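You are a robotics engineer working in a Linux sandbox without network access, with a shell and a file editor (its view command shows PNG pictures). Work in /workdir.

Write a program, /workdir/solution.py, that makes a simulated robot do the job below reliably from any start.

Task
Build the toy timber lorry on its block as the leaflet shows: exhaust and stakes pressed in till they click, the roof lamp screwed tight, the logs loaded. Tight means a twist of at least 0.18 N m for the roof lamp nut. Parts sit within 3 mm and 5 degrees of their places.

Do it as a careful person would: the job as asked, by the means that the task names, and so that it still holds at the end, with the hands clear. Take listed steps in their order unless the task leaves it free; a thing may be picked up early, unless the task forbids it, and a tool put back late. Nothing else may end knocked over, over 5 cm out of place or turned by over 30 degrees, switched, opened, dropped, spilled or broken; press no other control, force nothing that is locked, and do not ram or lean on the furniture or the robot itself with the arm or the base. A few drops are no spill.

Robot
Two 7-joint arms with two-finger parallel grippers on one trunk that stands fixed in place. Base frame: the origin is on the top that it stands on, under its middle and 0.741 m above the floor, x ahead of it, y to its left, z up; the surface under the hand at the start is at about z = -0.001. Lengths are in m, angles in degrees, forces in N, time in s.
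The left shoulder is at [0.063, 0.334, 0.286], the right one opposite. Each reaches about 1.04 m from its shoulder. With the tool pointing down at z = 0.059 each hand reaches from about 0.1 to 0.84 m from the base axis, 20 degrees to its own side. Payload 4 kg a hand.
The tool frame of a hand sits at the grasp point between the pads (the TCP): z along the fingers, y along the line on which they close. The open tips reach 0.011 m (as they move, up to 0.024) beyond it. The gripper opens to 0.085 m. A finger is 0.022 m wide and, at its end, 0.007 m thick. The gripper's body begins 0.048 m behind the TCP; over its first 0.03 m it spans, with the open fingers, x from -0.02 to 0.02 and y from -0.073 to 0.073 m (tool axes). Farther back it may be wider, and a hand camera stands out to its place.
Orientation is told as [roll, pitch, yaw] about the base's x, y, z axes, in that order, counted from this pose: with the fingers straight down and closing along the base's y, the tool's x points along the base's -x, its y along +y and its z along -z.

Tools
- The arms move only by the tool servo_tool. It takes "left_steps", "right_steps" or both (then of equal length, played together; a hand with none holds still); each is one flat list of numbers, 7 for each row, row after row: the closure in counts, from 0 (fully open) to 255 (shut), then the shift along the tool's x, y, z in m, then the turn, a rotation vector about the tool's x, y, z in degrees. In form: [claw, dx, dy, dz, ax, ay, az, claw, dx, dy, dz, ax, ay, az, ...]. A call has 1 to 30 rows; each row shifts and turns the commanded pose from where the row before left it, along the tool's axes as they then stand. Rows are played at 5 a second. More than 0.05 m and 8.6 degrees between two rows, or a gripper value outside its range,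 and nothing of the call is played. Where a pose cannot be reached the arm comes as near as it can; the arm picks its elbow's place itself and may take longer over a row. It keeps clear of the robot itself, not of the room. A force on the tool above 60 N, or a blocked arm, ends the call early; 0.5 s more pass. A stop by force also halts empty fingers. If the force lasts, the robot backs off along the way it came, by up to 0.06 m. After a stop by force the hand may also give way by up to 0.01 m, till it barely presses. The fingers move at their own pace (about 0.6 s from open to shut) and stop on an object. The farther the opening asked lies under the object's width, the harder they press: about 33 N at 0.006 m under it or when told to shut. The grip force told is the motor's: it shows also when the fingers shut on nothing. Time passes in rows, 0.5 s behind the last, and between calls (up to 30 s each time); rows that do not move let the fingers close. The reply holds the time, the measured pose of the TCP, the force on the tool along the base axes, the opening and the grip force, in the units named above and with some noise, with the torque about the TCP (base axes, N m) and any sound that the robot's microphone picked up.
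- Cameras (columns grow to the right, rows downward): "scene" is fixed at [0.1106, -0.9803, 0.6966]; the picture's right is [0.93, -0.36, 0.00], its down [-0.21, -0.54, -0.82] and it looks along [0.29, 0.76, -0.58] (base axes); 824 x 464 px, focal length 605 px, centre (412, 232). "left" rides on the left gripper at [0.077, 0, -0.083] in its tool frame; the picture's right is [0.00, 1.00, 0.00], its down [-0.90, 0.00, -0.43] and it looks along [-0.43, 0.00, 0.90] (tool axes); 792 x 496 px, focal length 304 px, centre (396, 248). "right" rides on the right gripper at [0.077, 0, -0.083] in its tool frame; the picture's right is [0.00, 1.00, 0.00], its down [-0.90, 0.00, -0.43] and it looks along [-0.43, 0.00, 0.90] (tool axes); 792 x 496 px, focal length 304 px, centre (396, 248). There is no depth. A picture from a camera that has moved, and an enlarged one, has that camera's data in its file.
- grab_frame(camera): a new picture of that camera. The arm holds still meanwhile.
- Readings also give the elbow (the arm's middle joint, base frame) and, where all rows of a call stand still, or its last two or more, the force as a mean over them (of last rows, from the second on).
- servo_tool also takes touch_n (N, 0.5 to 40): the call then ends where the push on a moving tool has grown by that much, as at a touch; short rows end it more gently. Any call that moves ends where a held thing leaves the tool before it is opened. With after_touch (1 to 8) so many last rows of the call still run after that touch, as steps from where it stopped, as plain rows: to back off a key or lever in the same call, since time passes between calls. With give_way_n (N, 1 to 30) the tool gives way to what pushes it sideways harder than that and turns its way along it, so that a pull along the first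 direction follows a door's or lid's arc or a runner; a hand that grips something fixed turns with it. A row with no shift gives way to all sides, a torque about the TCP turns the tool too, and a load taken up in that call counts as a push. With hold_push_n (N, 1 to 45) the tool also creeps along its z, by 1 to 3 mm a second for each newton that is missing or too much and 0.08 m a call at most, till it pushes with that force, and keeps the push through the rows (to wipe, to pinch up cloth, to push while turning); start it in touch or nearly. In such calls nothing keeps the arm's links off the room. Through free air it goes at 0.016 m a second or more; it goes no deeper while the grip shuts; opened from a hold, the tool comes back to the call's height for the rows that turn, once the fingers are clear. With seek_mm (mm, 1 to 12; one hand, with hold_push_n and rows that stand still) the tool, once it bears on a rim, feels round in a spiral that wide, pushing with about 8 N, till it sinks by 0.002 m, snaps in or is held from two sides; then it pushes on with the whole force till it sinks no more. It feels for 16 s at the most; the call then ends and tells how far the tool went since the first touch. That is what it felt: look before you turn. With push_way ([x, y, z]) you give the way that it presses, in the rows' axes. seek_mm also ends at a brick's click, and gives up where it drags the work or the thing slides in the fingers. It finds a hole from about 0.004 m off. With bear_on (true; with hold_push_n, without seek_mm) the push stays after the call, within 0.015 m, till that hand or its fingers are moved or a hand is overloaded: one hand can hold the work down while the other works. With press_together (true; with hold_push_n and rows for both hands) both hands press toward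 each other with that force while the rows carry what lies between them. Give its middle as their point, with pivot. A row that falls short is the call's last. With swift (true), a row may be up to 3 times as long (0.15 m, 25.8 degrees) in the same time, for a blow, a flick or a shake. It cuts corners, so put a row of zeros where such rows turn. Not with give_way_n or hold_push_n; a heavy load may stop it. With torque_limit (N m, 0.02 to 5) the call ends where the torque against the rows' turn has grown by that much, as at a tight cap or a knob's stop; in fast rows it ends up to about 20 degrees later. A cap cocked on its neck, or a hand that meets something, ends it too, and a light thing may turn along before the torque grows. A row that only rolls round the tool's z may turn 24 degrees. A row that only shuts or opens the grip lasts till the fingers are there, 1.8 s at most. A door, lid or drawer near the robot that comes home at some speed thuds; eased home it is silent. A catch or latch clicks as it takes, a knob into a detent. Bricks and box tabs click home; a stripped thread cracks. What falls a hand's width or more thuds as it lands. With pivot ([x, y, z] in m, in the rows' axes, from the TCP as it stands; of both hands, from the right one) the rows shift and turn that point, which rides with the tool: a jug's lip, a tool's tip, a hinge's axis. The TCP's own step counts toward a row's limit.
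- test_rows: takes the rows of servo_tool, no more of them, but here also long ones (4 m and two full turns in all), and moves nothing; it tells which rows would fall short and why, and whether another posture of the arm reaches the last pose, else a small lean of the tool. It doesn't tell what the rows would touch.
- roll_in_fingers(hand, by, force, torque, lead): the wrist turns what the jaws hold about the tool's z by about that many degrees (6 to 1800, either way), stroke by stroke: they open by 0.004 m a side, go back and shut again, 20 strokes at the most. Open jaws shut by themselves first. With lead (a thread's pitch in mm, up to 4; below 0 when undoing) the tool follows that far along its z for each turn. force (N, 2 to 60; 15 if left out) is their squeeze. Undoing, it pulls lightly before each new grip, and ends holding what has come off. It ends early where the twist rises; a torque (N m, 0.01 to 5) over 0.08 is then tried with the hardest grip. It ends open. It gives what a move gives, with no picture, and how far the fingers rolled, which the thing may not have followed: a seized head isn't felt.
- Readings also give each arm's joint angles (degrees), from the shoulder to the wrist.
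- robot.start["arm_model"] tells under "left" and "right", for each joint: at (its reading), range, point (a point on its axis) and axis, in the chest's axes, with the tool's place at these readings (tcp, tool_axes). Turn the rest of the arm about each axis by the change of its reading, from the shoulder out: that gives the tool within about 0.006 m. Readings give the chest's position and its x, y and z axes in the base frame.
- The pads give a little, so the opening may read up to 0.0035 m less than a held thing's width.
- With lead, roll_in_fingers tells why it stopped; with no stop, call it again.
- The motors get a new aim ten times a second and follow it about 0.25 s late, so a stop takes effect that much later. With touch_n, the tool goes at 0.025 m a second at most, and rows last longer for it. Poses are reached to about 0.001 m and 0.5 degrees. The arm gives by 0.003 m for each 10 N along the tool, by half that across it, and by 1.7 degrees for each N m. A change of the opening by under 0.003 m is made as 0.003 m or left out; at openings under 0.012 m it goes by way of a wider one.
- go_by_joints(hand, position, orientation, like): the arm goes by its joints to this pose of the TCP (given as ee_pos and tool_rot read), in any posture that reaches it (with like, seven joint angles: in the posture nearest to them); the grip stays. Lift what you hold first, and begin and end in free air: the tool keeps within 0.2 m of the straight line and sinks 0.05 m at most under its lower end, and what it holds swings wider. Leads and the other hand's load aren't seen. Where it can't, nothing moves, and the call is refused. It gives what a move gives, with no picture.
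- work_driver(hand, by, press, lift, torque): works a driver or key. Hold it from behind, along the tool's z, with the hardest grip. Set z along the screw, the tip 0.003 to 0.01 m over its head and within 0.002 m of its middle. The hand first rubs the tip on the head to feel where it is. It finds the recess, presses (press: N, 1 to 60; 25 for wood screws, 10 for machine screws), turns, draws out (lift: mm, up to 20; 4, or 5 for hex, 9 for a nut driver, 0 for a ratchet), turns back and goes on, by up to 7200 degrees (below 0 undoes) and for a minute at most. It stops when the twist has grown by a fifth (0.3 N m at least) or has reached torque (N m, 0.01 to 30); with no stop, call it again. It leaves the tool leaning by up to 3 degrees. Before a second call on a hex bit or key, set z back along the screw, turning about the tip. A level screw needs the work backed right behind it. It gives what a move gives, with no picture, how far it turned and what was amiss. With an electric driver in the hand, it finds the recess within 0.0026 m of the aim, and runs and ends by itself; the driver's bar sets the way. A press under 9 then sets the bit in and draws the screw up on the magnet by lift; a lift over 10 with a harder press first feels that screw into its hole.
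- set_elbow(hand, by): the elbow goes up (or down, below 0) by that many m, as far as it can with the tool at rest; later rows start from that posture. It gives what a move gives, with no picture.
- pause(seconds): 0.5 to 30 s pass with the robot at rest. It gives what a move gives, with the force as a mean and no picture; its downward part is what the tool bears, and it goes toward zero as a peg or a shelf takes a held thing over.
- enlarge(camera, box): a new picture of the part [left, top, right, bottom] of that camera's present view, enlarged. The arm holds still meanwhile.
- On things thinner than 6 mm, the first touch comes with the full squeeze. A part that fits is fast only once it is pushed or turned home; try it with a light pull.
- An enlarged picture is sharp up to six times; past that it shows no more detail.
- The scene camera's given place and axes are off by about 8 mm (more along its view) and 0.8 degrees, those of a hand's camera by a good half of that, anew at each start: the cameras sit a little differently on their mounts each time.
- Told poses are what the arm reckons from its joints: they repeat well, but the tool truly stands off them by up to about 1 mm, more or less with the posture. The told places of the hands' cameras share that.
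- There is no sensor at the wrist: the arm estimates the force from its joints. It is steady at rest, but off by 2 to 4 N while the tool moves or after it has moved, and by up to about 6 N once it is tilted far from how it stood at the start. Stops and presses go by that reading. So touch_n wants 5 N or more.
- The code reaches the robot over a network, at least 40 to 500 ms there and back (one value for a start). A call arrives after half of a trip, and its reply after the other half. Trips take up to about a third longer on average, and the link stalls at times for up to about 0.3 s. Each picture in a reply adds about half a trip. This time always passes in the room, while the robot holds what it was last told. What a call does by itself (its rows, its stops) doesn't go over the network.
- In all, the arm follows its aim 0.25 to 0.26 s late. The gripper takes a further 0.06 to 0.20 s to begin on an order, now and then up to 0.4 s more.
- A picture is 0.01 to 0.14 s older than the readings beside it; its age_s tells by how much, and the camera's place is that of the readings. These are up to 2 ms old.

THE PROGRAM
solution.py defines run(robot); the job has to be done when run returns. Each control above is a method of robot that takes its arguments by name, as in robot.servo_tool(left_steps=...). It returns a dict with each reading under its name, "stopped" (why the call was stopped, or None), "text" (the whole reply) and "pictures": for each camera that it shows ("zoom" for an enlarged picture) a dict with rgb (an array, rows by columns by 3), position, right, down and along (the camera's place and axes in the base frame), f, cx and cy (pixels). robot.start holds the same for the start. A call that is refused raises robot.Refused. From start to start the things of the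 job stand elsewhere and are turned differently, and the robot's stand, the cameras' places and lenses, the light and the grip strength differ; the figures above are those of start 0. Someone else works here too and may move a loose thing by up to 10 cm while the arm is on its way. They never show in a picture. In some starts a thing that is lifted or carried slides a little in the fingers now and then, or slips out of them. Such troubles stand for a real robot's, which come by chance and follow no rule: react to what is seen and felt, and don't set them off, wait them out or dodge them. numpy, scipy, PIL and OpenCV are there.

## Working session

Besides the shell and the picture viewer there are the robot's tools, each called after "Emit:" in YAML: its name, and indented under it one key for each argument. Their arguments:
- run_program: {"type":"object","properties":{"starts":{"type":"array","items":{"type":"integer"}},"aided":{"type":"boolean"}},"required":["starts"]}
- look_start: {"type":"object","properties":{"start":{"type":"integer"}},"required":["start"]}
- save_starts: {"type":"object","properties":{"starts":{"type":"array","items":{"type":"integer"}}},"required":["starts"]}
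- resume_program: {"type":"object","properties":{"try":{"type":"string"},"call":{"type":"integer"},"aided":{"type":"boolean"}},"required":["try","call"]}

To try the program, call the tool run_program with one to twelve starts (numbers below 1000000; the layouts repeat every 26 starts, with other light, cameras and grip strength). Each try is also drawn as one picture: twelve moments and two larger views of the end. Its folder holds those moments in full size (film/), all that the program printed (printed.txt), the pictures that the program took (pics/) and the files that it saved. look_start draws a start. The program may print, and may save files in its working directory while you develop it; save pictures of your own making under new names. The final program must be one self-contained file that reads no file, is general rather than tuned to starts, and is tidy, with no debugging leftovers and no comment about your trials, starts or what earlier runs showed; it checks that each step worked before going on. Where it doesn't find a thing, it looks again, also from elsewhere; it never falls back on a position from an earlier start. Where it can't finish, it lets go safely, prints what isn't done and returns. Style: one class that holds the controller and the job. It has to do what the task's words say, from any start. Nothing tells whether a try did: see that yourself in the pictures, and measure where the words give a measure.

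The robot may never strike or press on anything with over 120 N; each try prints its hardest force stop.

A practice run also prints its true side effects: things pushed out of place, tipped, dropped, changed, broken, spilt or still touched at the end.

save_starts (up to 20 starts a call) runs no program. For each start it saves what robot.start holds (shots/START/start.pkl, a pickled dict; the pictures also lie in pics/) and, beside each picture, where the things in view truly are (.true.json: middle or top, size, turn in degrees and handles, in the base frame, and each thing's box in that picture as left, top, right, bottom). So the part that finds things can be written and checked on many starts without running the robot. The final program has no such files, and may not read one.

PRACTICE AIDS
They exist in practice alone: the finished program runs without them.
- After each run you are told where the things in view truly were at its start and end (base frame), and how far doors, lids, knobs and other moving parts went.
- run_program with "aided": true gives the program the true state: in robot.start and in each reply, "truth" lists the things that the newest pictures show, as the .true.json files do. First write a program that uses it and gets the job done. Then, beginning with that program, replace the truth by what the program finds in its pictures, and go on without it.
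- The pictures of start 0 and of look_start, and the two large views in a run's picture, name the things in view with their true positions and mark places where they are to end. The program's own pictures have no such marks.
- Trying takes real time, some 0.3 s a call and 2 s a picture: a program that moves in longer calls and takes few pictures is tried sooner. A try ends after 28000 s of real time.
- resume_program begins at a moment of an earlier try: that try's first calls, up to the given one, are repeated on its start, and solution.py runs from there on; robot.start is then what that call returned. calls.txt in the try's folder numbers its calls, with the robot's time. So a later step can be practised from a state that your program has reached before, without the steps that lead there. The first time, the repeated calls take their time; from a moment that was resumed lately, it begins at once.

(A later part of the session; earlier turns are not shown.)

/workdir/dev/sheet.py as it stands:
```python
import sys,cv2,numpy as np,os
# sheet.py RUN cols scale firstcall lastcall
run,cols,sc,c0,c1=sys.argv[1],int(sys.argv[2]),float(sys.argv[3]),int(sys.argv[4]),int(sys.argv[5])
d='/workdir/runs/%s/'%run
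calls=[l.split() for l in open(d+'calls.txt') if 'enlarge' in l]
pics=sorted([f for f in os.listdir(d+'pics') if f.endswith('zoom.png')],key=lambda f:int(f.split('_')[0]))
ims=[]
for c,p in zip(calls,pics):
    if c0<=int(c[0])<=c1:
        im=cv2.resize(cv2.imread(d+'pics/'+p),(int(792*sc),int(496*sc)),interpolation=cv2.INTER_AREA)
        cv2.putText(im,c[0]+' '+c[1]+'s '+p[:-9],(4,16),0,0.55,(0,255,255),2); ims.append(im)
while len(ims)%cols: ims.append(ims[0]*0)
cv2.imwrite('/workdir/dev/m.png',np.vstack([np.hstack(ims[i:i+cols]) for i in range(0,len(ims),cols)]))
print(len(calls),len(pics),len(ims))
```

```bash
cd /workdir && cat dev/src/75_mount.py
```

```text
    def held_view(self, hand, points):
        """A view of the held part together with the given points."""
        self.settle()
        self.check_hold(hand)
        thing = self.held
        thing.pose = self.tool(hand) @ thing.in_hand
        view = self.photograph(hand, np.r_[self.around(thing, 0.012), points])
        thing.clear = self.fit_in_hand(view)
        view.covers.append((thing.shape, view.tool @ thing.in_hand))
        return view

    def feel_down(self, hand, tool, start, end=-2.5 * MM, force=6):
        """Lowers the tool from one height over a pose toward another; tells the height at which it comes to bear."""
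        self.follow(hand, [raised(tool, start + 2 * MM)], 4 * MM, 2)
        self.follow(hand, [raised(tool, start)], 1.2 * MM, 2)
        heights = [start]
        while heights[-1] > end:
            heights.append(heights[-1] - (3 * MM if 0.014 < heights[-1] < start - 0.018 else MM))
        self.follow(hand, [raised(tool, height) for height in heights[1:]], touch_n=force)
        self.check_hold(hand)
        self.log("  down", pp(inverse(tool) @ self.tool(hand)), self.reading[hand + "_contact_force"])  #DBG
        return self.tool(hand)[2, 3] - tool[2, 3]

    def put_down(self):
        """Lays the held part down on a bare piece of the board."""
        thing, hand = self.held, self.held.hand
        self.lift(hand)
        wish = self.rest_wish(thing, 3, symmetries(thing.kind))
        for _ in range(8):
            tools = wish.goals @ inverse(thing.in_hand)
            costs = self.stances(hand, tools, wish.lift) + wish.costs
            for fall in (0, 6 * MM, 0.015, 0.03):
                _, i, _ = self.best_stance(hand, raised(tools, fall), costs, thing.width, (6 * MM,), self.bodies(), np.inf)
                if i is not None:
                    break
            else:
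                break
            goal = wish.goals[i]
            self.log("put down at", pp(goal), "tool", pp(tools[i]))  #DBG
            site = apply(goal, grid(*np.linspace(thing.shape.low - 0.01, thing.shape.high + 0.01, 9).T))
            site[:, 2] = self.board[2, 3]
            try:
                self.travel(hand, raised(tools[i], 0.05))
            except Unreached:
                site = None
            if site is not None:
                view = self.held_view(hand, site)
                seen = site[in_sight(view, site, self.screens())]
                if (np.abs(hues_at(view, seen) - view.mat)[:, 1] > 0.12).sum() <= 0.08 * len(seen):
                    self.feel_down(hand, goal @ inverse(thing.in_hand), 8 * MM if thing.clear else 0.045, -6 * MM)
                    thing.clear = False
                    return self.let_go(hand)
            wish.costs[np.linalg.norm(wish.goals[:, :2, 3] - goal[:2, 3], axis=1) < 0.05] = np.inf
        self.follow(hand, [raised(self.tool(hand), self.board[2, 3] - self.tool(hand)[2, 3])], 4 * MM, touch_n=6)
        thing.clear = False
        self.let_go(hand)

    def clear_way(self, thing, wish):
        """Lays aside a loose part that keeps the hand from meeting the wish for this one."""
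        loose = [other for other in self.things if not other.placed and other is not thing]
        plan = self.plan(thing, wish, bodies=self.bodies(thing, *loose))
        for other in loose if plan else []:
            if any(np.isinf(self.crowding(plan.hand, tool, plan.width, plan.opening, [(other.shape, other.pose)]))
                   for tool in (plan.tool, plan.goal @ plan.grip)) and self.lay_anew(other):
                return True
        return False

    def meeting(self, grips):
        """A pose in free air for the held part, with its top toward the other hand, that both hands reach with their grips."""
        facing = turn(X, 90 * HANDS[self.held.hand])
        places = grid((0.35, 0.45, 0.55), (-0.1, 0, 0.1), (0.18, 0.24, 0.3, 0.38), (-20, 0, 20), range(0, 360, 30))
        poses = np.array([shift(x, y, z) @ turn(Z, yaw) @ facing @ turn(Z, spin) for x, y, z, yaw, spin in places])
        tools = [(hand, poses @ grip @ shift(z=-back)) for hand, grip in grips.items() for back in (0, 0.1)]
        costs = 10 * poses[:, 2, 3] + sum(strain(*posture(self.arms[hand], tool)) for hand, tool in tools)
        for i in np.argsort(costs):
            if all(self.free(hand, tool[i], 0.025) for hand, tool in tools):
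                return poses[i]
        raise Trouble("there is no room for the hands to meet")

    def turn_over(self):
        """Passes a part that is held from its underside to the other hand, which takes it from the top."""
        thing, giver, taker = self.held, self.held.hand, OTHER[self.held.hand]
        taken = inverse(thing.in_hand)
        grip = min((grip for grip in grips_of(thing.kind).poses if grip[2, 2] < -0.99 and abs(grip[0, 3] - taken[0, 3]) > 0.05),
                   key=lambda grip: abs(grip[0, 3]))
        self.travel(giver, self.meeting({giver: taken, taker: grip}) @ taken)
        self.held_view(giver, np.zeros((0, 3)))
        tool = self.tool(giver) @ thing.in_hand @ grip
        self.set_fingers(taker, OPEN)
        self.parked.discard(taker)
        self.fly(taker, tool @ shift(z=-0.1))
        self.follow(taker, [tool @ shift(z=-0.02), tool], 5 * MM, touch_n=10)
        self.log("meet", giver, pp(self.tool(giver)), pp(tool), pp(inverse(tool) @ self.tool(taker)), self.joints(giver), self.joints(taker))  #DBG
        if self.arrived(taker, tool):
            self.set_fingers(taker, 0)
            thing.hand = taker if abs(self.width(taker) - thing.width) < 5 * MM else giver
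        thing.in_hand = inverse(self.tool(thing.hand)) @ self.tool(giver) @ thing.in_hand
        self.log("passed", thing.hand, self.width(taker), self.reading["left_contact_force"], self.reading["right_contact_force"]); self.robot.grab_frame(camera="scene")  #DBG
        idle = OTHER[thing.hand]
        self.set_fingers(idle, OPEN)
        self.follow(idle, [self.tool(idle) @ shift(z=-0.1)], 0.012)

    def lay_anew(self, thing):
        """Takes a part up in any way and lays it down where, and as, it is easier to grip."""
        if self.take(thing, self.rest_wish(thing, 2, symmetries(thing.kind)[::9])):
            if thing.kind == "deck" and thing.pose[2, 2] < 0:
                self.turn_over()
            self.put_down()
            return True
        return False

    def touch_top(self, hand, tool):
        """Sets the shut fingertips down at a tool pose, and tells whether they bear on something there."""
        self.travel(hand, raised(tool, 0.035))
        self.set_fingers(hand, 0)
        return self.feel_down(hand, tool, 0.015, -7 * MM) > -4 * MM

    def leave_top(self, hand):
        self.follow(hand, [raised(self.aims[hand], 0.06)], 0.01)
        self.set_fingers(hand, 0.05)

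    def drag_out(self, thing):
        """Rolls a round part away from what it lies against, with the shut fingertips on its top; tells whether it could."""
        if thing.kind not in SPINS or abs(thing.pose[2, :3] @ SPINS[thing.kind]) > 0.5:
            return False
        bodies, skin = self.bodies(thing), apply(thing.pose, skin_of(thing.kind))
        spots = self.ground(self.around(thing, 0.05)).reshape(-1, 3)
        walls = spots[top_of(bodies, spots) > skin[:, 2].min() + 3 * MM]
        top = apply(thing.pose, thing.shape.heart)
        top[2] = max(top_of([(thing.shape, thing.pose)], top[None])[0], top[2])
        sides = [unit(side * axis * (1, 1, 0)) for axis in thing.pose[:3, :3].T if abs(axis[2]) < 0.7 for side in (1, -1)]
        hemmed = [np.exp(-cdist((skin + 0.014 * way)[:, :2], walls[:, :2]) / 0.01).sum() for way in sides]
        way = sides[np.argmin(hemmed - sides @ (MIDDLE - top))]
        choices = grid((0, 180), (0, -15, 15, -30, 30), (0, -0.2, 0.2))
        along = np.cross(Z, way) * np.ptp(skin @ np.cross(Z, way))
        tools = np.array([tool_pose(top - 7 * MM * way + aside * along, np.degrees(np.arctan2(way[1], way[0])) + flip, 0, roll)
                          @ shift(z=-finger_reach(0) - abs(roll) * 0.12 * MM) for flip, roll, aside in choices])
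        stroke = shift(*0.028 * way)
        bodies += [(shape, inverse(stroke) @ pose) for shape, pose in bodies]
        for hand in sorted(HANDS, key=lambda hand: self.stances(hand, tools, 0.04).min()):
            costs = self.stances(hand, tools, 0.04) + 5 * np.abs(choices[:, 2])
            _, i, _ = self.best_stance(hand, tools, costs, 0, (0,), bodies, np.inf)
            if i is not None:
                self.log("drag", thing.kind, hand, pp(tools[i]), way)  #DBG
                self.set_fingers(hand, 0)
                if self.touch_top(hand, tools[i]):
                    self.follow(hand, [stroke @ self.aims[hand]], 1.5 * MM, hold_push_n=6)
                self.leave_top(hand)
                thing.pose, thing.misses = shift(*0.014 * way) @ thing.pose, 0
                self.forgive()
                self.inspect(thing)
                return True
        return False

    def fetch(self, step):
        """Takes up a part for the step and tells the plan; None if something had to be found or moved first."""
        wish = self.seat_wish(step)
        loose = sorted((thing for thing in self.of_kind(step.kind) if not thing.placed),
                       key=lambda thing: (thing.tries, offset(thing.pose, self.seat(step))[0]))
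        block = self.of_kind("block")[0]
        if not loose:
            return self.search(step.kind, block.pose[:3, 3])
        loose = [thing for thing in loose
                 if np.isfinite(top_of([(block.shape, block.pose)], apply(thing.pose, [thing.shape.heart]))[0])] or loose
        for thing in loose:
            thing.tries += 1
            if thing.misses > 2 and self.drag_out(thing):
                return None
            plan = self.take(thing, wish)
            if plan:
                return plan
        for thing in loose:
            self.inspect(thing)
            plan = self.take(thing, wish)
            if plan or self.clear_way(thing, wish) or self.lay_anew(thing):
                return plan
        if not any(self.clear_way(thing, self.rest_wish(thing, 2, symmetries(thing.kind)[::9])) or self.drag_out(thing)
                   for thing in loose):
            self.forgive()
            raise Trouble(f"the {step.kind} lies where no hand can grip it")

    # ------------------------------------------------------------ putting a part on the lorry

    def fit_lorry(self, views, host="block", reach=0.03):
        """Fits the block with what is built on it, and then the part that takes the next one."""
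        built, block = [thing for thing in self.things if thing.placed], self.of_kind("block")[0]
        whole = merged([(block.shape, np.zeros(3))] + [(step.part.shape, step.place) for step in self.steps
                                                       if step.part and step.kind not in LOOSE_FITS])
        others, level = self.screens(*built), [5 * MM, 5 * MM, 0.5 * MM, 0.1, 0.1, 3]
        screens = others + [(thing.shape, thing.pose) for thing in built if thing.kind in LOOSE_FITS]
        found = fit(whole, block.pose, views, level, screens, 3 * MM)
        if found.share < 0.68:
            poses = [block.pose @ turn(Z, angle * reach / 0.03) for angle in range(-10, 11)]
            start = best_match(whole, poses, square(reach, reach / 20), views, reach / 15, others, 150)[0]
            elsewhere = fit(whole, start, views, level, others, reach / 10)
            found = elsewhere if elsewhere.share > found.share + 0.1 else found
        self.log("lorry", pp(inverse(block.pose) @ found.pose), "%.2f" % found.share)  #DBG
        if found.share < 0.5:
            return False
        moved = found.pose @ np.linalg.inv(block.pose)
        for thing in built:
            thing.pose = moved @ thing.pose
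        if host != "block":
            host = self.of_kind(host)[0]
            host.pose = fit(host.shape, block.pose @ shift(*np.array(ORIGINS[host.kind]) * MM), views,
                            [0.4 * MM, 0.4 * MM, 0.1 * MM, 0.05, 0.05, 0.3], self.screens(host), MM).pose
            self.log("host", host.kind, pp(inverse(block.pose) @ host.pose))  #DBG
        return True

    def lorry_views(self, span, count=2):
        """Views of the whole lorry from either side."""
        block = self.of_kind("block")[0]
        points = apply(block.pose, corners((-0.45 * span, -0.25 * span, 0), (0.45 * span, 0.25 * span, 0.14)))
        ways = [unit(block.pose[:3, :3] @ way) for way in ((0.15, 0.5, -1), (-0.15, -0.5, -1))]
        return [self.look_at(apply(block.pose, 0.06 * Z), span, points, way=way) for way in ways[:count]]

    def find_lorry(self):
        for span in (0.36, 0.5):
            if self.fit_lorry(self.lorry_views(span), reach=span - 0.3):
                self.block_lost = False
                return
        raise Trouble("the block is nowhere to be seen")

    def seating(self, step, spin):
        """The tool pose that seats the held part, aimed at the mouth of its seat."""
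        return raised(self.seat(step) @ shift(z=step.depth) @ spin @ inverse(self.held.in_hand), -step.depth)

    def sight_seat(self, hand, step, views):
        views = views + [self.held_view(hand, apply(self.seat(step), corners((-0.045, -0.04, 0), (0.045, 0.04, 0.01))))]
        if not self.held.clear:
            raise Trouble(f"the {step.kind} is not to be seen in the hand")
        if not self.fit_lorry(views, step.host):
            self.block_lost = True
            raise Trouble("the block is not where it was")
        return views

    def line_up(self, hand, step, spin):
        """Brings the held part over its seat by sight, and tells the tool pose that seats it."""
        above, views = step.depth + 0.012, []
        hover = raised(self.seating(step, spin), above)
        asides = [raised(shift(*(hover[:3, :2] @ way) * (1, 1, 0)) @ hover, up) for up in (0.015, 0.05)
                  for way in ((-0.03, 0.06), (-0.03, -0.06), (0, 0.06), (0, -0.06), (-0.06, 0))]
        for pose in [pose for pose in asides if self.free(hand, pose)][:1]:
            self.travel(hand, pose)
            views = self.sight_seat(hand, step, [])
        for _ in range(4):
            self.travel(hand, raised(self.seating(step, spin), above))
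            self.sight_seat(hand, step, views)
            tool = self.seating(step, spin)
            if self.room_for(hand, tool, self.held.width, self.bodies()) < -MM:
                break
            if self.arrived(hand, raised(tool, above), 4 * MM, 3):
                return tool
        raise Trouble(f"the {step.kind} lies badly in the fingers")

    def centred(self, hand, tool, height, way):
        """Feels to either end of the play that the bolt has in the held part, and tells the tool pose midway."""
        ends = []
        for side in (1, -1):
            self.follow(hand, [raised(shift(*side * 2.5 * MM * way) @ tool, height)], MM)
            ends.append((self.tool(hand) - tool)[:3, 3] @ way)
        self.log("  walls", np.array(ends) / MM)  #DBG
        return shift(*np.mean(ends) * way) @ tool

    def peck(self, hand, step, tool, enough, count):
        """Lowers the held part into its seat; where it catches, tries again a little to the side. Tells if it got in."""
        along, across = self.seat(step)[:3, :2].T
        around = [np.sqrt(k) * 0.6 * MM * turn(Z, 137.5 * k)[:3, 0] for k in range(count)]
        asides, lowest, start = list(around), np.inf, step.depth + 3 * MM
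        while asides:
            aside = shift(*asides.pop(0)) @ tool
            height = self.feel_down(hand, aside, start)
            if height < enough:
                return True
            start = height + 3 * MM
            if height < min(lowest, step.depth) - 4 * MM:
                tool, asides, lowest = aside, list(around), height
                if step.depth > 0.05 and abs(step.depth - THREAD - height) < 4 * MM:
                    tool = self.centred(hand, tool, start, along)
                    asides = [y * MM * across for y in (0, 0.5, -0.5, 0, 0.9, -0.9, 0.3, -0.3, 1.3, -1.3) * 2]
        return False

    def touch_rim(self, hand, step, tool):
        """Feels for the face beside a seat's mouth; tells the tool pose, corrected along the line of sight, or None."""
        thing, seat = self.held, self.seat(step)
        ways = [unit(tool[:3, 1] * (side, side, 0)) for side in (1, -1)]
        way = max(ways, key=lambda way: self.room_for(hand, raised(shift(*4 * MM * way) @ tool, step.depth), thing.width,
                                                      self.bodies(), far=3 * MM) - MM * way @ seat[:3, 1] * np.sign(step.place[1]))
        error = self.feel_down(hand, shift(*4 * MM * way) @ tool, step.depth + 5 * MM, step.depth - 7 * MM) - step.depth
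        sight = apply(thing.in_hand, np.zeros(3)) - self.mounts[hand][:3, 3]
        sight = tool[:3, :3] @ sight
        self.log("  rim error %.1f" % (error / MM))  #DBG
        self.follow(hand, [raised(self.tool(hand), 3 * MM)])
        if abs(error) > 6 * MM:
            return None
        return shift(*sight / min(sight[2], -0.7 * np.linalg.norm(sight)) * error) @ tool

    def trim(self, hand, tool, way):
        """Shifts the tool along a level line until its reading agrees with the pose."""
        for _ in range(3):
            error = (tool - self.tool(hand))[:3, 3] @ way
            self.log("  trim %.1f" % (error / MM))  #DBG
            if abs(error) > 0.5 * MM:
                self.follow(hand, [shift(*error * way) @ self.aims[hand]], MM)

    def insert(self, hand, step, spin):
        """Lowers the held part into its seat, or a press fit or the nut into its mouth; tells the tool pose that seats it."""
        for count in (7, 12, 18):
            tool, enough = self.line_up(hand, step, spin), 4.5 * MM
            if step.kind in UPRIGHTS:
                tool, enough = self.touch_rim(hand, step, tool), step.depth - 2 * MM
            got_in = tool is not None and self.peck(hand, step, tool, enough, count)
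            if step.kind not in SPINS:
                self.held_view(hand, np.zeros((0, 3)))
                metres, degrees = offset(self.tool(hand) @ self.held.in_hand, self.seat(step))
                got_in = metres < (5 if got_in else 2.5) * MM and degrees < 2
            if got_in:
                return tool
            self.lift(hand)
        raise Trouble(f"the {step.kind} does not go into its seat")

    def push_in(self, hand, tool):
        """Pushes the held press fit down until it clicks or slides in the fingers."""
        at = raised(self.aims[hand], tool[2, 3] - self.aims[hand][2, 3])
        for beyond in (4, 7, 10, 13, 16):
            if self.clicked() or self.tool(hand)[2, 3] < tool[2, 3] - 2.5 * MM:
                break
            self.follow(hand, [raised(at, -beyond * MM)], 1.5 * MM)
            self.log("  push", beyond, pp(inverse(tool) @ self.tool(hand)), self.reading[hand + "_contact_force"], self.heard)  #DBG
        self.follow(hand, [raised(at, self.tool(hand)[2, 3] - at[2, 3])], 4 * MM)

    def clicked(self):
        return "snap" in self.heard or "click" in self.heard

    def press_top(self, thing):
        """Presses on a part that stands in its hole with the shut fingertips, harder each time until it clicks."""
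        top = apply(thing.pose, thing.shape.high * Z) + finger_reach(0) * Z
        hand, tools = thing.hand, np.array([tool_pose(top, yaw) for yaw in range(0, 360, 10)])
        costs = self.stances(hand, tools, 0.04) + np.abs(tools - self.tool(hand)).sum(axis=(1, 2)) / 4
        _, i, _ = self.best_stance(hand, tools, costs, 0, (0,), self.bodies(thing), np.inf)
        if i is None:
            return
        if self.touch_top(hand, tools[i]):
            for force in (25, 35, 45):
                if not self.clicked():
                    self.follow(hand, [self.aims[hand]] * 8, hold_push_n=force)
                    self.log("  press", force, pp(inverse(tools[i]) @ self.tool(hand)), self.reading[hand + "_contact_force"], self.heard)  #DBG
        self.leave_top(hand)

    def screw_down(self, hand):
        """Turns the nut, which stands on the bolt's tip, until it has twice withstood the twist; tells whether it did."""
        thing, self.held = self.held, None
        start, turned, stops = self.tool(hand), 0.0, 0
        for _ in range(10):
            reply = self.command("roll_in_fingers", hand=hand, by=90 if stops else 720, force=20, torque=TWIST, lead=PITCH / MM)
            self.log("ROLL", pp(inverse(start) @ self.tool(hand)), self.width(hand), reply.get("fingers rolled"))  #DBG
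            turned += abs(reply.get("fingers rolled", 0))
            stops = stops + 1 if "twist" in (reply["stopped"] or "") else 0
            if stops == 2 or "nothing" in (reply["stopped"] or ""):
                break
            self.set_fingers(hand, thing.width + 9 * MM)
            sunk = min(turned / 360 * PITCH, 8 * MM)
            self.follow(hand, [raised(unspun("nut", start, self.tool(hand)), -sunk)], 2 * MM)
        thing.in_hand = inverse(self.tool(hand)) @ raised(start, -8 * MM) @ thing.in_hand
        self.held = thing
        return stops == 2

    def sits(self, step, thing, views):
        """Whether the views show the part at the step's place."""
        seat = self.seat(step)
        found = fit(thing.shape, seat, views, [2 * MM, 2 * MM, 0.7 * MM, 2, 2, 2], self.screens(thing), 3 * MM)
        pose = unspun(thing.kind, found.pose, seat)
        self.log("SITS", thing.kind, pp(inverse(seat) @ pose), "%.2f" % found.share)  #DBG
        return found.share > (0.45 if thing.kind == "log" else 0.55) and all(np.less(offset(pose, seat), (2.6 * MM, 4)))

    def confirm(self, step, thing):
        """Checks by sight that a part is at its place: from where the hand is, and in doubt from both sides."""
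        self.settle()
        if not self.sits(step, thing, [self.photograph(thing.hand, self.around(thing, 0.03))]):
            views = self.lorry_views(0.28)
            if not (self.fit_lorry(views, step.host) and self.sits(step, thing, views)):
                self.locate(thing, views, 0.02)
                raise Trouble(f"the {thing.kind} has not stayed at its place")

    def put_on(self, step):
        """Fetches the step's part, puts it in its place and checks it; tells the part, or None."""
        plan = self.fetch(step)
        if plan is None:
            return None
        thing, hand, self.heard = self.held, plan.hand, ""
        tool = self.insert(hand, step, inverse(self.seat(step)) @ plan.goal)
        if step.kind in PRESS_FITS:
            self.push_in(hand, tool)
        elif step.kind == "log":
            self.trim(hand, tool, self.seat(step)[:3, 0])
        elif step.kind == "nut" and not self.screw_down(hand):
            step.doubt = "it did not get tight"
        self.let_go(hand)
        thing.pose, thing.tries = self.seat(step), -1
        if step.kind in PRESS_FITS and not self.clicked():
            self.press_top(thing)
            step.doubt = None if self.clicked() else "it did not click"
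        if step.kind not in PRESS_FITS or step.doubt:
            self.confirm(step, thing)
        return thing

    def bedded_log(self, step):
        """A log that has fallen into the step's place and cannot be taken up again, or None."""
        for thing in self.of_kind("log") if step.kind == "log" else []:
            ends = apply(inverse(self.seat(step)) @ thing.pose, [-0.04 * X, 0.04 * X])
            if not thing.placed and np.abs(ends[:, 1:]).max() < 3.5 * MM and not self.plan(thing, self.seat_wish(step)):
                step.doubt = "it is not even with the others" if abs(ends[:, 0].mean()) > 3 * MM else None
                return thing
        return None

    def mount(self, step):
        if self.block_lost:
            self.find_lorry()
        step.doubt = None
        step.part = self.bedded_log(step) or self.put_on(step)
        if step.part:
            step.part.placed = True
            self.forgive()

    # ------------------------------------------------------------ the job

    def persist(self, action, done, tries):
        """Repeats an action, with the hands emptied first, until it is done; a vain search uses up four tries."""
        while tries > 0 and not done():
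            tries -= 1
            try:
                if self.held:
                    self.put_down()
                action()
            except (Trouble, ValueError, IndexError, cv2.error) as trouble:
                self.log("TROUBLE", trouble, "" if isinstance(trouble, Trouble) else __import__("traceback").format_exc())  #DBG
                self.trouble = str(trouble)
                tries -= 3 * isinstance(trouble, Unseen)
        return done()

    def get_ready(self):
        """Sets up the cameras and finds the block and the parts."""
        self.things = []
        self.wake()
        self.survey()
        for kind in COUNTS:
            self.persist(lambda: self.search(kind, self.board[:3, 3]), lambda: not self.missing(kind), self.missing(kind))
        for block in self.of_kind("block"):
            self.inspect(block)
            block.placed = True

    def build(self):
        if self.persist(self.get_ready, lambda: any(thing.placed for thing in self.things), 3):
            for step in self.steps:
                self.log("=== STEP", step.kind, step.place)  #DBG
                if not self.persist(lambda: self.mount(step), lambda: step.part, 14):
                    step.doubt = self.trouble
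                    break
        self.persist(lambda: [self.park(hand) for hand in HANDS], lambda: len(self.parked) == 2, 4)
        if self.steps[-1].part:  #DBG
            views = self.lorry_views(0.28); self.fit_lorry(views); [self.sits(step, step.part, views) for step in self.steps]; [self.park(hand) for hand in HANDS]  #DBG
        self.report()

    def report(self):
        undone = [f"{step.kind} ({step.doubt})" if step.doubt else step.kind for step in self.steps if step.doubt or not step.part]
        print("Not done: " + ", ".join(undone) if undone else "The lorry is built and loaded.")
```

```bash
cd /workdir && python dev/sheet.py 043_start121 4 0.5 584 650
```

```text
118 118 16
```

View /workdir/dev/m.png

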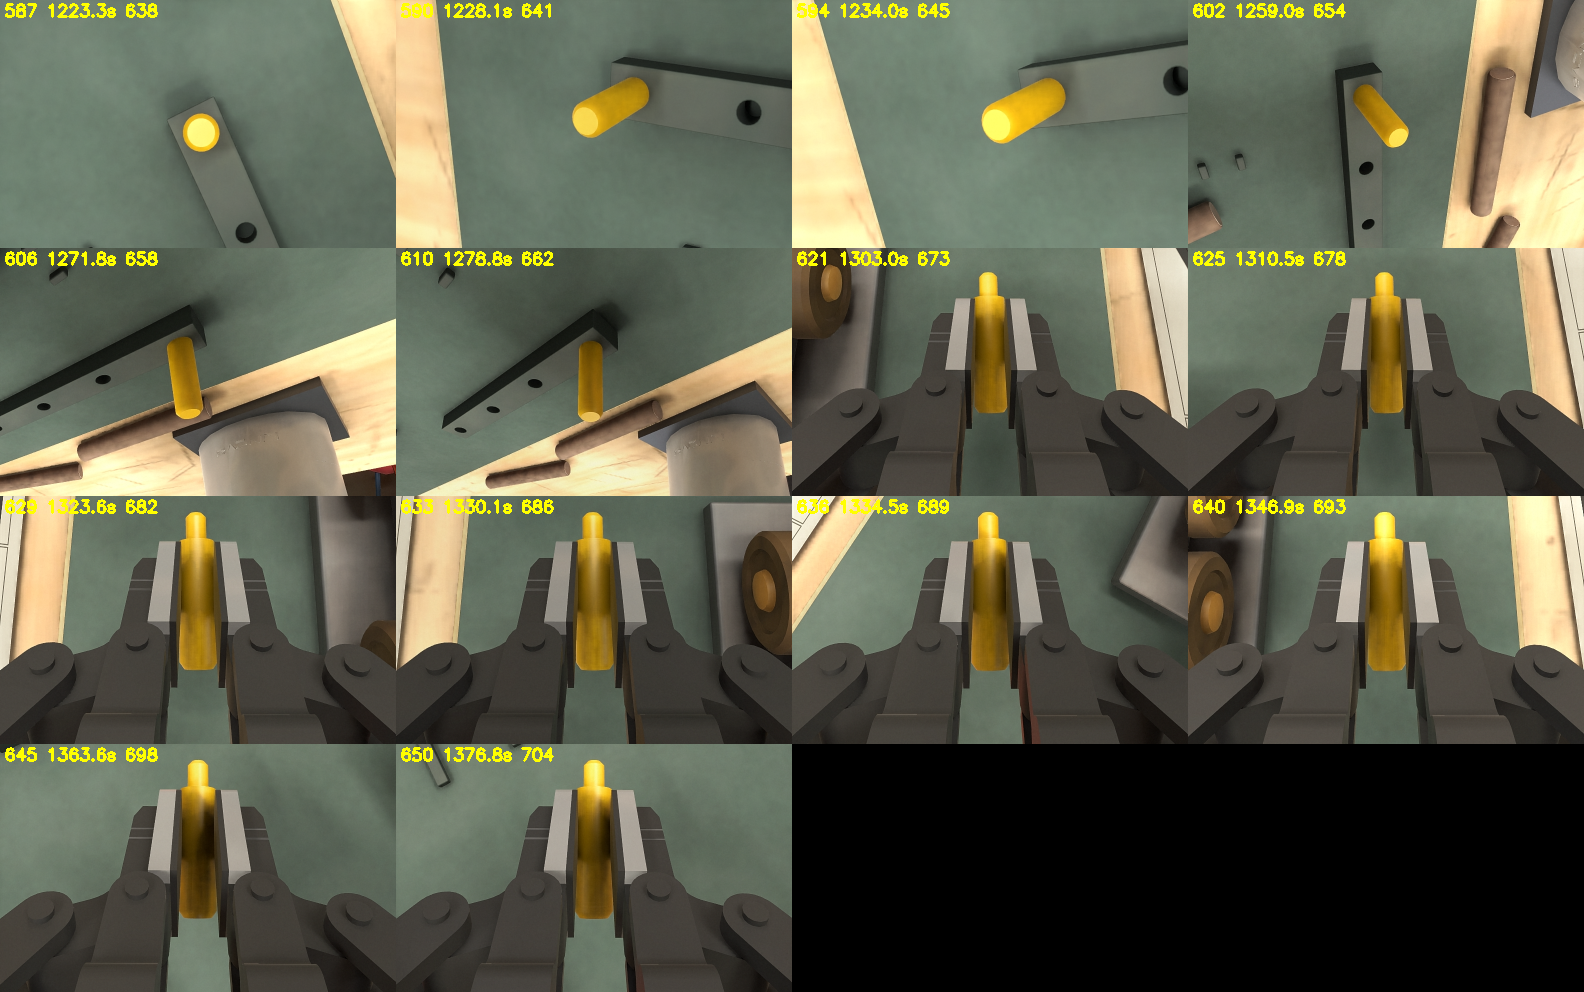

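```bash
cd /workdir && cat dev/src/20_parts.py dev/src/90_dev.py dev/ed.py; cat dev/lib.py; cat dev/t49.py
```

```text
# ---------------------------------------------------------------- the kit (x to the cab, z up, origin under the middle)

def peg(x, foot, height, paint, radius=3.9, chamfer=1.5):
    profile = [(foot, radius), (foot + height - chamfer, radius), (foot + height, radius - chamfer)]
    return lathe(profile, paint, (x, 0, 0), rims=[0, 2])


def wheel(side):
    tyre = [(31.2, 21), (32.9, 23), (42.8, 23), (44.5, 21)]
    return [lathe([(side * h, r) for h, r in profile], paint, axis=1, rims=rims) for profile, paint, rims in
            (([(21, 6.5), (31.2, 6.5)], "wood", [0, 1]), (tyre, "tyre", [0, 3]), ([(44.5, 7.2), (45.7, 7)], "wood", [1]))]


STAKE_HOLES = [(-20, -23), (-20, 23), (-94, -23), (-94, 23)]
THROUGH_HOLES = [(50, 0, 4.3), (-56, 0, 4.15)]
DECK_HOLES = THROUGH_HOLES + [(9, -19, 4.45)] + [(x, y, 3.4) for x, y in STAKE_HOLES]

SHAPES = {
    "block": make_shape([box(249.8, 109.4, (0, 14), "grey"), box(220, 37.4, (14, 30), "grey"),
                         peg(100, 30, 9, "steel"), peg(-5, 30, 9, "steel")]),
    "underframe": make_shape([box(224, 40, (0, 11), "wood")]
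                             + [box(x, 40, (11, 22), "wood") for x in ((-112, -86.4), (-77.6, -34.4), (-25.6, 67.6), (76.4, 112))]
                             + [peg(-56, 22, 10, "wood"), peg(50, 22, 77, "steel", 4, 1),
                                spot((100, 0, 0), 4.2), spot((-5, 0, 0), 4.2)]),
    "wheel set": make_shape([lathe([(-21, 4), (21, 4)], "cream", axis=1, rims=[])] + wheel(1) + wheel(-1)),
    "deck": make_shape([box(240, 58, (0, 12), "cream")] + [peg(x, 12, 9, "wood") for x in (106, 86, 30)]
                       + [spot((x, y, 12), r) for x, y, r in DECK_HOLES] + [spot((x, y, 0), r) for x, y, r in THROUGH_HOLES]),
    "exhaust": make_shape([lathe([(0, 3), (1.2, 4.2), (10, 4.2), (10, 6), (18.8, 6), (18.8, 7), (54, 7), (56, 4.5), (76, 4.5)],
                                 "black", rims=[0, 3, 5, 6, 8])]),
    "bonnet": make_shape([box(43.9, 43.9, (0, 27.8), "red"), box((21.9, 22.9), 26, (4.5, 23), "steel")]
                         + [lathe([(21.9, 3.5), (23.5, 3.2)], "yellow", (0, y, 16.5), 0, [0]) for y in (-17.6, 17.6)]
                         + [spot((x, 0, 0), 4.2) for x in (-10, 10)]),
    "cab": make_shape([box((-26.5, 25.4), 56, (0, 46), "red"), box(53.3, 57.2, (46, 54), "cream"),
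                       box((-6.5, 19.7), 56.4, (25.6, 43), "glass"), box((24.4, 25.7), 46, (30.4, 43), "glass"),
                       spot((4.5, 0, 54), 4.35), spot((4.5, 0, 0), 4.35), spot((-15.5, 0, 0), 4.2)]),
    "nut": make_shape([lathe([(0, 15), (13.6, 15), (20.5, 13.5), (23, 8), (24, 2)], "orange", rims=[0]),
                       spot((0, 0, 0), 4.3)]),
    "stake": make_shape([lathe([(0, 2.2), (1, 3.2), (10, 3.2), (10, 6), (48, 6), (50, 4.5)], "yellow", rims=[0, 3, 5])]),
    "log": make_shape([lathe([(-55, 7.2), (-54.3, 8.1), (54.3, 8.1), (55, 7.2)], "bark", axis=0, rims=[0, 3])]),
}

COUNTS = {"block": 1, "deck": 1, "underframe": 1, "bonnet": 1, "cab": 1,
          "wheel set": 3, "log": 3, "nut": 1, "stake": 4, "exhaust": 1}
SPINS = {"wheel set": Y, "log": X, "exhaust": Z, "nut": Z, "stake": Z}
FACES = [np.eye(4), turn(X, 180), turn(X, 90), turn(X, -90), turn(Y, 90), turn(Y, -90)]
RESTS = {"block": [0], "deck": [0, 1, 2, 3], "underframe": [0, 2, 3], "cab": range(6), "bonnet": range(6), "wheel set": [0, 2],
         "log": [0], "nut": [0, 1, 4], "stake": [0, 4], "exhaust": [0, 4]}

# Brightness, redness and yellowness beside the board's green (in natural logarithms), and how much they vary.
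PAINTS = {"grey": ((0.2, 0.17, 0.03), (0.3, 0.04, 0.04)), "red": ((-0.15, 0.8, 0.5), (0.5, 0.2, 0.28)),
          "cream": ((0.72, 0.13, 0.0), (0.2, 0.05, 0.1)), "black": ((-0.8, 0.14, 0.01), (0.45, 0.05, 0.06)),
          "bark": ((0.12, 0.34, 0.25), (0.22, 0.04, 0.09)), "orange": ((0.22, 0.48, 0.85), (0.25, 0.18, 0.3)),
          "yellow": ((0.05, 0.28, 1.05), (0.35, 0.1, 0.5)), "wood": ((0.3, 0.39, 0.42), (0.2, 0.05, 0.1)),
          "tyre": ((-0.3, 0.43, 0.35), (0.25, 0.05, 0.13))}
HUES = np.array([[1 / 3, 1, 0.5], [1 / 3, -1, 0.5], [1 / 3, 0, -1]])


def finger_reach(width):
    """How far the fingertips stand beyond the TCP at this opening."""
    return np.sqrt((57.15 * MM) ** 2 - (width / 2 - 5.1 * MM) ** 2) - 32.1 * MM


def pads_shape(width):
    """The edges of the two finger pads as the hand's camera sees them."""
    gap, tip = width / 2 / MM, finger_reach(width) / MM
    root, items = tip - 37.4, []
    for side in (-1, 1):
        lines = [((10.94, y, root), (10.94, y, tip - 4)) for y in (0, 1.55, 6.6)]
        lines += [((9.94, 0.5, tip - 1), (9.94, 6, tip - 1)), ((10.94, 1.8, root), (10.94, 6.2, root)),
                  ((-7, 0, tip), (7, 0, tip)), ((-10.94, 0, root + 3), (-10.94, 0, tip - 4))]
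        items.append(box(21, (side * (gap + 0.3), side * (gap + 6)), (root + 0.3, tip - 1.5), "black", False))
        items += [line(*[(x, side * (gap + y), z) for x, y, z in ends]) for ends in lines]
    return make_shape(items, 0.6 * MM)


def hand_boxes(width):
    """The gripper with its camera, as boxes in the tool's axes (mm), each with the spacing of its test points."""
    gap, tip = width / 2 / MM, finger_reach(width) / MM
    boxes = [((38, 100), (-15, 15), (-125, -80), 12), ((-56, -30), (-17, 17), (-125, -82), 12),
             ((-46, 78), (-46, 46), (-215, -134), 24), ((-38, 38), (-40, 40), (-134, -98), 16),
             ((-20, 20), (-56 - 0.45 * gap, 56 + 0.45 * gap), (-98, -48), 10)]
    for side in (-1, 1):
        boxes += [((-11, 11), (side * gap, side * (gap + 6.6)), (tip - 38, tip), 4),
                  ((-7.5, 7.5), (side * (gap + 9), side * (gap + 13)), (tip - 38, tip - 6), 4),
                  ((-17, 17), (side * gap, side * (gap + 36)), (-56, tip - 38), 8)]
    return boxes


@lru_cache
def hand_model(millimetres):
    """The gripper at an opening: the shape that its camera sees, and test balls that cover its skin."""
    boxes = hand_boxes(millimetres * MM)
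    points, radii = [], []
    for *bounds, spacing in boxes:
        radius = 0.3 * (spacing - 4)
        ticks = [np.linspace(min(b) + radius, max(b) - radius, round(np.ptp(b) / spacing) + 1) for b in bounds]
        skin = np.ones([len(t) for t in ticks], bool)
        skin[1:-1, 1:-1, 1:-1] = False
        points.append(np.stack(np.meshgrid(*ticks, indexing="ij"), axis=-1)[skin])
        radii.append(np.full(skin.sum(), radius))
    return make_shape([box(*b[:3], "black", False) for b in boxes[4:]], points=np.vstack(points) * MM,
                      radii=np.concatenate(radii) * MM)


# ---------------------------------------------------------------- the surroundings (the board's origin is on its top)

BOARD_SIZE = np.array([0.835, 0.324])
BOARD_THICKNESS = 10 * MM
BOARD = make_shape([box(*BOARD_SIZE / MM, (-10, 0), "mat"), box(*BOARD_SIZE / MM + 4.6, (-10, -0.3), "wood", False),
                    box((175.5, 327.5), (-105, -85), (0, 12), "black"), box((-311.5, -289.5), (110.5, 132.5), (0, 12), "black")]
                   + [box((x - 2.3, x + 2.3), (-141.5, -49.5), (0, 2.5), "black") for x in (-365, -329, -286.5, -250.5, -208, -172)]
                   + [box((x - 4, x + 4), (y - 2, y + 2), (0, 2.5), "black", False)
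                      for x in (210, 290) for y in (100, 81, 45, 26, -10.5, -29.5)], 6 * MM)
TABLE = make_shape([box(4000, 4000, (-100, 0), "table", False)])
LEAFLET = make_shape([box(420, (0, 303), (-2, 0), "paper")], 6 * MM)
MAST = np.array([-0.01, 0.0])
STAND = make_shape([lathe([(-20, 56), (90, 56), (90, 35), (900, 35)], "black", (*MAST / MM, 0), rims=[]),
                    box((-70, 75), 54, (88, 109), "black", False)]
                   + [lathe([(-20, 48), (340, 48)], "grey", (62, y, 0), rims=[]) for y in (-333, 333)]
                   + [box((9, 115), (y - 53, y + 53), (-20, 3), "grey", False) for y in (-333, 333)], 1)

import pickle,time
np.set_printoptions(precision=3,suppress=True,linewidth=200)
def pp(T): return '(%s | %s)'%(' '.join('%.1f'%x for x in T[:3,3]*1e3),' '.join('%.1f'%x for x in Rotation.from_matrix(T[:3,:3]).as_euler('xyz',degrees=True)))
import warnings;warnings.filterwarnings('ignore',message='Gimbal')
NAMES={'building block':'block','lorry underframe':'underframe','lorry wheel set':'wheel set','lorry deck':'deck','lorry bonnet':'bonnet','lorry cab':'cab','roof lamp nut':'nut','exhaust stack':'exhaust','yellow log stake':'stake','toy log':'log'}
class Dev(LorryBuilder):
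    def __init__(s,robot):
        s.logf=open('log.txt','w');s.nview=0;s.ncall=0;s.truth={};s.t0=time.time()
        super().__init__(robot);s.note_truth(robot.start)
    def log(s,*a): print('[%d %.0fs c%.0f]'%(s.ncall,s.reading['clock'],time.process_time()),*a,file=s.logf,flush=True)
    def note_truth(s,r):
        for t in r.get('truth') or []:
            s.truth[(t['name'],tuple(t['centre']))]=t
        if r.get('truth'): s.lasttruth=r['truth']
    def log_call(s,name,args,reply):
        s.ncall+=1;s.note_truth(reply)
        extra=reply['text'].split('clock')[0].strip()
        if 'heard' in reply['text']: s.log('  HEARD',[r for r in reply['text'].splitlines() if 'heard' in r])
        if name not in('enlarge','grab_frame') and (reply.get('stopped') or len(extra)>60) and 'as much as was asked' not in extra: s.log('  >',name,'|',str(reply.get('stopped') or extra)[:200].replace('the force on the tool changed by as much as was asked; the commanded pose now lies on the row\'s line, as far along as the tool got','TOUCH').split('; the commanded')[0])
    def save(s,name,picture,**k):
        cv2.imwrite(name+'.png',picture['rgb'][:,:,::-1])
        pickle.dump(dict(pic={a:b for a,b in picture.items() if a!='rgb'},read={a:b for a,b in s.reading.items() if a not in('pictures','text','arm_model')},truth=getattr(s,'lasttruth',None),**k),open(name+'.pkl','wb'))
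    def log_view(s,hand,picture,view):
        view.n=s.nview;s.save('v%03d'%s.nview,picture,camera=view.camera,tool=view.tool,hand=hand,width=s.width(hand));s.nview+=1
    def log_pads(s,hand,picture): s.save('pads_%s%d'%(hand,s.ncall),picture,hand=hand)
    def error(s,thing,pose=None):
        pose=thing.pose if pose is None else pose;c=apply(pose,thing.shape.centre)
        T=[t for t in s.truth.values() if NAMES.get(t['name'])==thing.kind]
        if not T: return ''
        t=min(T,key=lambda t:np.linalg.norm(c-t['centre']))
        return 'err %s yaw %.0f tilt %s'%(((c-t['centre'])*1e3).round(1),(np.degrees(np.arctan2(pose[1,0],pose[0,0]))-t['yaw'])%360-180,t['tilt'])
def sub(f,a,b,n=1):
    f='/workdir/dev/src/'+[x for x in __import__('os').listdir('/workdir/dev/src') if x.startswith(f)][0]
    s=open(f).read();assert s.count(a)>=1,(f,a[:80]);open(f,'w').write(s.replace(a,b,n))
def between(f,a,b,new):
    f='/workdir/dev/src/'+[x for x in __import__('os').listdir('/workdir/dev/src') if x.startswith(f)][0]
    s=open(f).read();i=s.index(a);j=s.index(b,i) if b else len(s);open(f,'w').write(s[:i]+new+s[j:])
import sys,pickle,glob,os,time
exec(''.join(open(f).read() for f in sorted(glob.glob('/workdir/dev/src/[0-8]*.py'))))
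np.set_printoptions(precision=2,suppress=True,linewidth=190)
def loadv(f):
    f=f[:-4] if f[-4:] in('.pkl','.png') else f
    d=pickle.load(open(f+'.pkl','rb'));p=dict(d['pic']);p['rgb']=cv2.imread(f+'.png')[:,:,::-1]
    v=make_view(p,d['camera'],[(hand_model(round(d['width']/MM)),d['tool'])]);v.raw=p['rgb'];v.d=d;v.tool=d['tool'];v.name=f;return v
def overlay(v,bodies,others=(),im=None,col=(255,255,0),r=7):
    im=np.ascontiguousarray(v.raw[:,:,::-1]).copy() if im is None else im
    for sh,T in bodies:
        own,px,n,sc=edge_samples(v,sh,T,others,3000)
        for p in px: cv2.circle(im,tuple(int(round(a*8)) for a in p),r,col,-1,cv2.LINE_AA,3)
    return im
def sheet(ims,cols,sc,out='/workdir/dev/m.png'):
    h=max(i.shape[0] for i in ims);w=max(i.shape[1] for i in ims)
    ims=[cv2.copyMakeBorder(i,0,h-i.shape[0],0,w-i.shape[1],0) for i in ims]
    ims=ims+[np.zeros_like(ims[0])]*(-len(ims)%cols)
    M=np.vstack([np.hstack(ims[i:i+cols]) for i in range(0,len(ims),cols)])
    cv2.imwrite(out,cv2.resize(M,None,fx=sc,fy=sc,interpolation=cv2.INTER_AREA))
def tri(*obs):
    A=np.zeros((3,3));b=np.zeros(3)
    for v,px in obs:
        d=unit(rays_through(v,px));P=np.eye(3)-np.outer(d,d);A+=P;b+=P@v.camera[:3,3]
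    return np.linalg.solve(A,b)
def rtool(r,h):
    a=r[h+'_tool_rot'];return tool_pose(r[h+'_ee_pos'],a[2],a[1],a[0])
def pp(T): return '%s %s'%((T[:3,3]*1e3).round(1),Rotation.from_matrix(T[:3,:3]).as_euler('xyz',degrees=True).round(1))
import json
NAMES={'building block':'block','lorry underframe':'underframe','lorry wheel set':'wheel set','lorry deck':'deck','lorry bonnet':'bonnet','lorry cab':'cab','roof lamp nut':'nut','exhaust stack':'exhaust','yellow log stake':'stake','toy log':'log'}
def shot_truth(s):
    seen={}
    for f in sorted(glob.glob(f'/workdir/shots/{s}/pics/*.true.json')):
        for t in json.load(open(f))['things']: seen[(t['name'],tuple(t['centre']))]=t
    return list(seen.values())
def true_board(T):
    st=[t for t in T if 'stake' in t['name']];ex=[t for t in T if 'exhaust' in t['name']]
    if len(st)==4: R=turn(Z,st[0]['yaw']);return shift(*np.mean([t['centre'] for t in st],0))@R@shift(-.251,.095,-.027)
    return shift(*ex[0]['centre'])@turn(Z,ex[0]['yaw'])@shift(.3,-.122,-.040)
def survey_views(run): return [loadv(f) for f in sorted(glob.glob(run+'/v00[0-5].pkl'))]
def run_truth(run,s):
    T={(t['name'],tuple(t['centre'])):t for t in shot_truth(s%26)} if not os.path.exists(run+'/truth.pkl') else {}
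    if os.path.exists(run+'/truth.pkl'): T={(t['name'],tuple(t['centre'])):t for t in pickle.load(open(run+'/truth.pkl','rb'))}
    return list(T.values())
def truth_pose(t):
    k=NAMES[t['name']];sh=SHAPES[k];R=turn(Z,t['yaw']+180)
    if k=='nut' and t['tilt']>60: R=R@turn(Y,t['tilt'])
    return k,shift(*t['centre'])@R@shift(*-sh.centre)
# real drops: where picked, where dropped, where found
import glob,re,numpy as np
num=lambda s:[float(x) for x in re.findall(r'-?\d+\.?\d*',s)]
for f in sorted(glob.glob('../runs/0[23]*/log.txt')):
    L=open(f).read().splitlines()
    for i,l in enumerate(L):
        if 'DROPPED' in l and not any('FORCED' in x for x in L[max(0,i-5):i]):
            kind=re.search(r'DROPPED (.*) \[',l).group(1);at=np.array(num(l[l.rindex('['):]))*1e3
            pk=[x for x in L[:i] if ' pick ' in x][-1];pk=np.array(num(pk[pk.index('pick'):])[:3])
            j=next((k for k in range(i,len(L)) if 'TROUBLE' in L[k]),len(L)-1);rf=[x for x in L[i:j] if 'refit' in x]
            fd=np.array(num(rf[-1][rf[-1].index('('):])[:3]) if rf and 'slipped' in L[j] else np.full(3,np.nan)
            print(f[8:-8],'%-10s'%kind,'carried %4.0f up %3.0f'%(np.linalg.norm((at-pk)[:2]),at[2]-pk[2]),'went',(fd-at)[:2].round(),'dir',((at-pk)[:2]/max(np.linalg.norm((at-pk)[:2]),1)).round(1),'thud' if any('thud' in x for x in L[i-2:j]) else '')
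```

```bash
cd /workdir && grep -h "refit stake\|refit exhaust" runs/0[2-4]*_start*/log.txt | awk '{for(i=1;i<=NF;i++) if($i=="share") s=$(i+1); if (s<0.8) print}' | wc -l; for f in runs/0[2-4]*_start*/log.txt; do n=$(grep -E "refit (stake|exhaust) \([-0-9. ]+\| -?1[78][0-9]\.[0-9] -?[0-9]\.[0-9] " $f | wc -l); [ $n -gt 0 ] && echo $f $n; done; ls runs | grep -c start
```

```text
84
runs/021_start4/log.txt 1
runs/030_start54/log.txt 3
runs/030_start57/log.txt 1
runs/043_start121/log.txt 6
160
```

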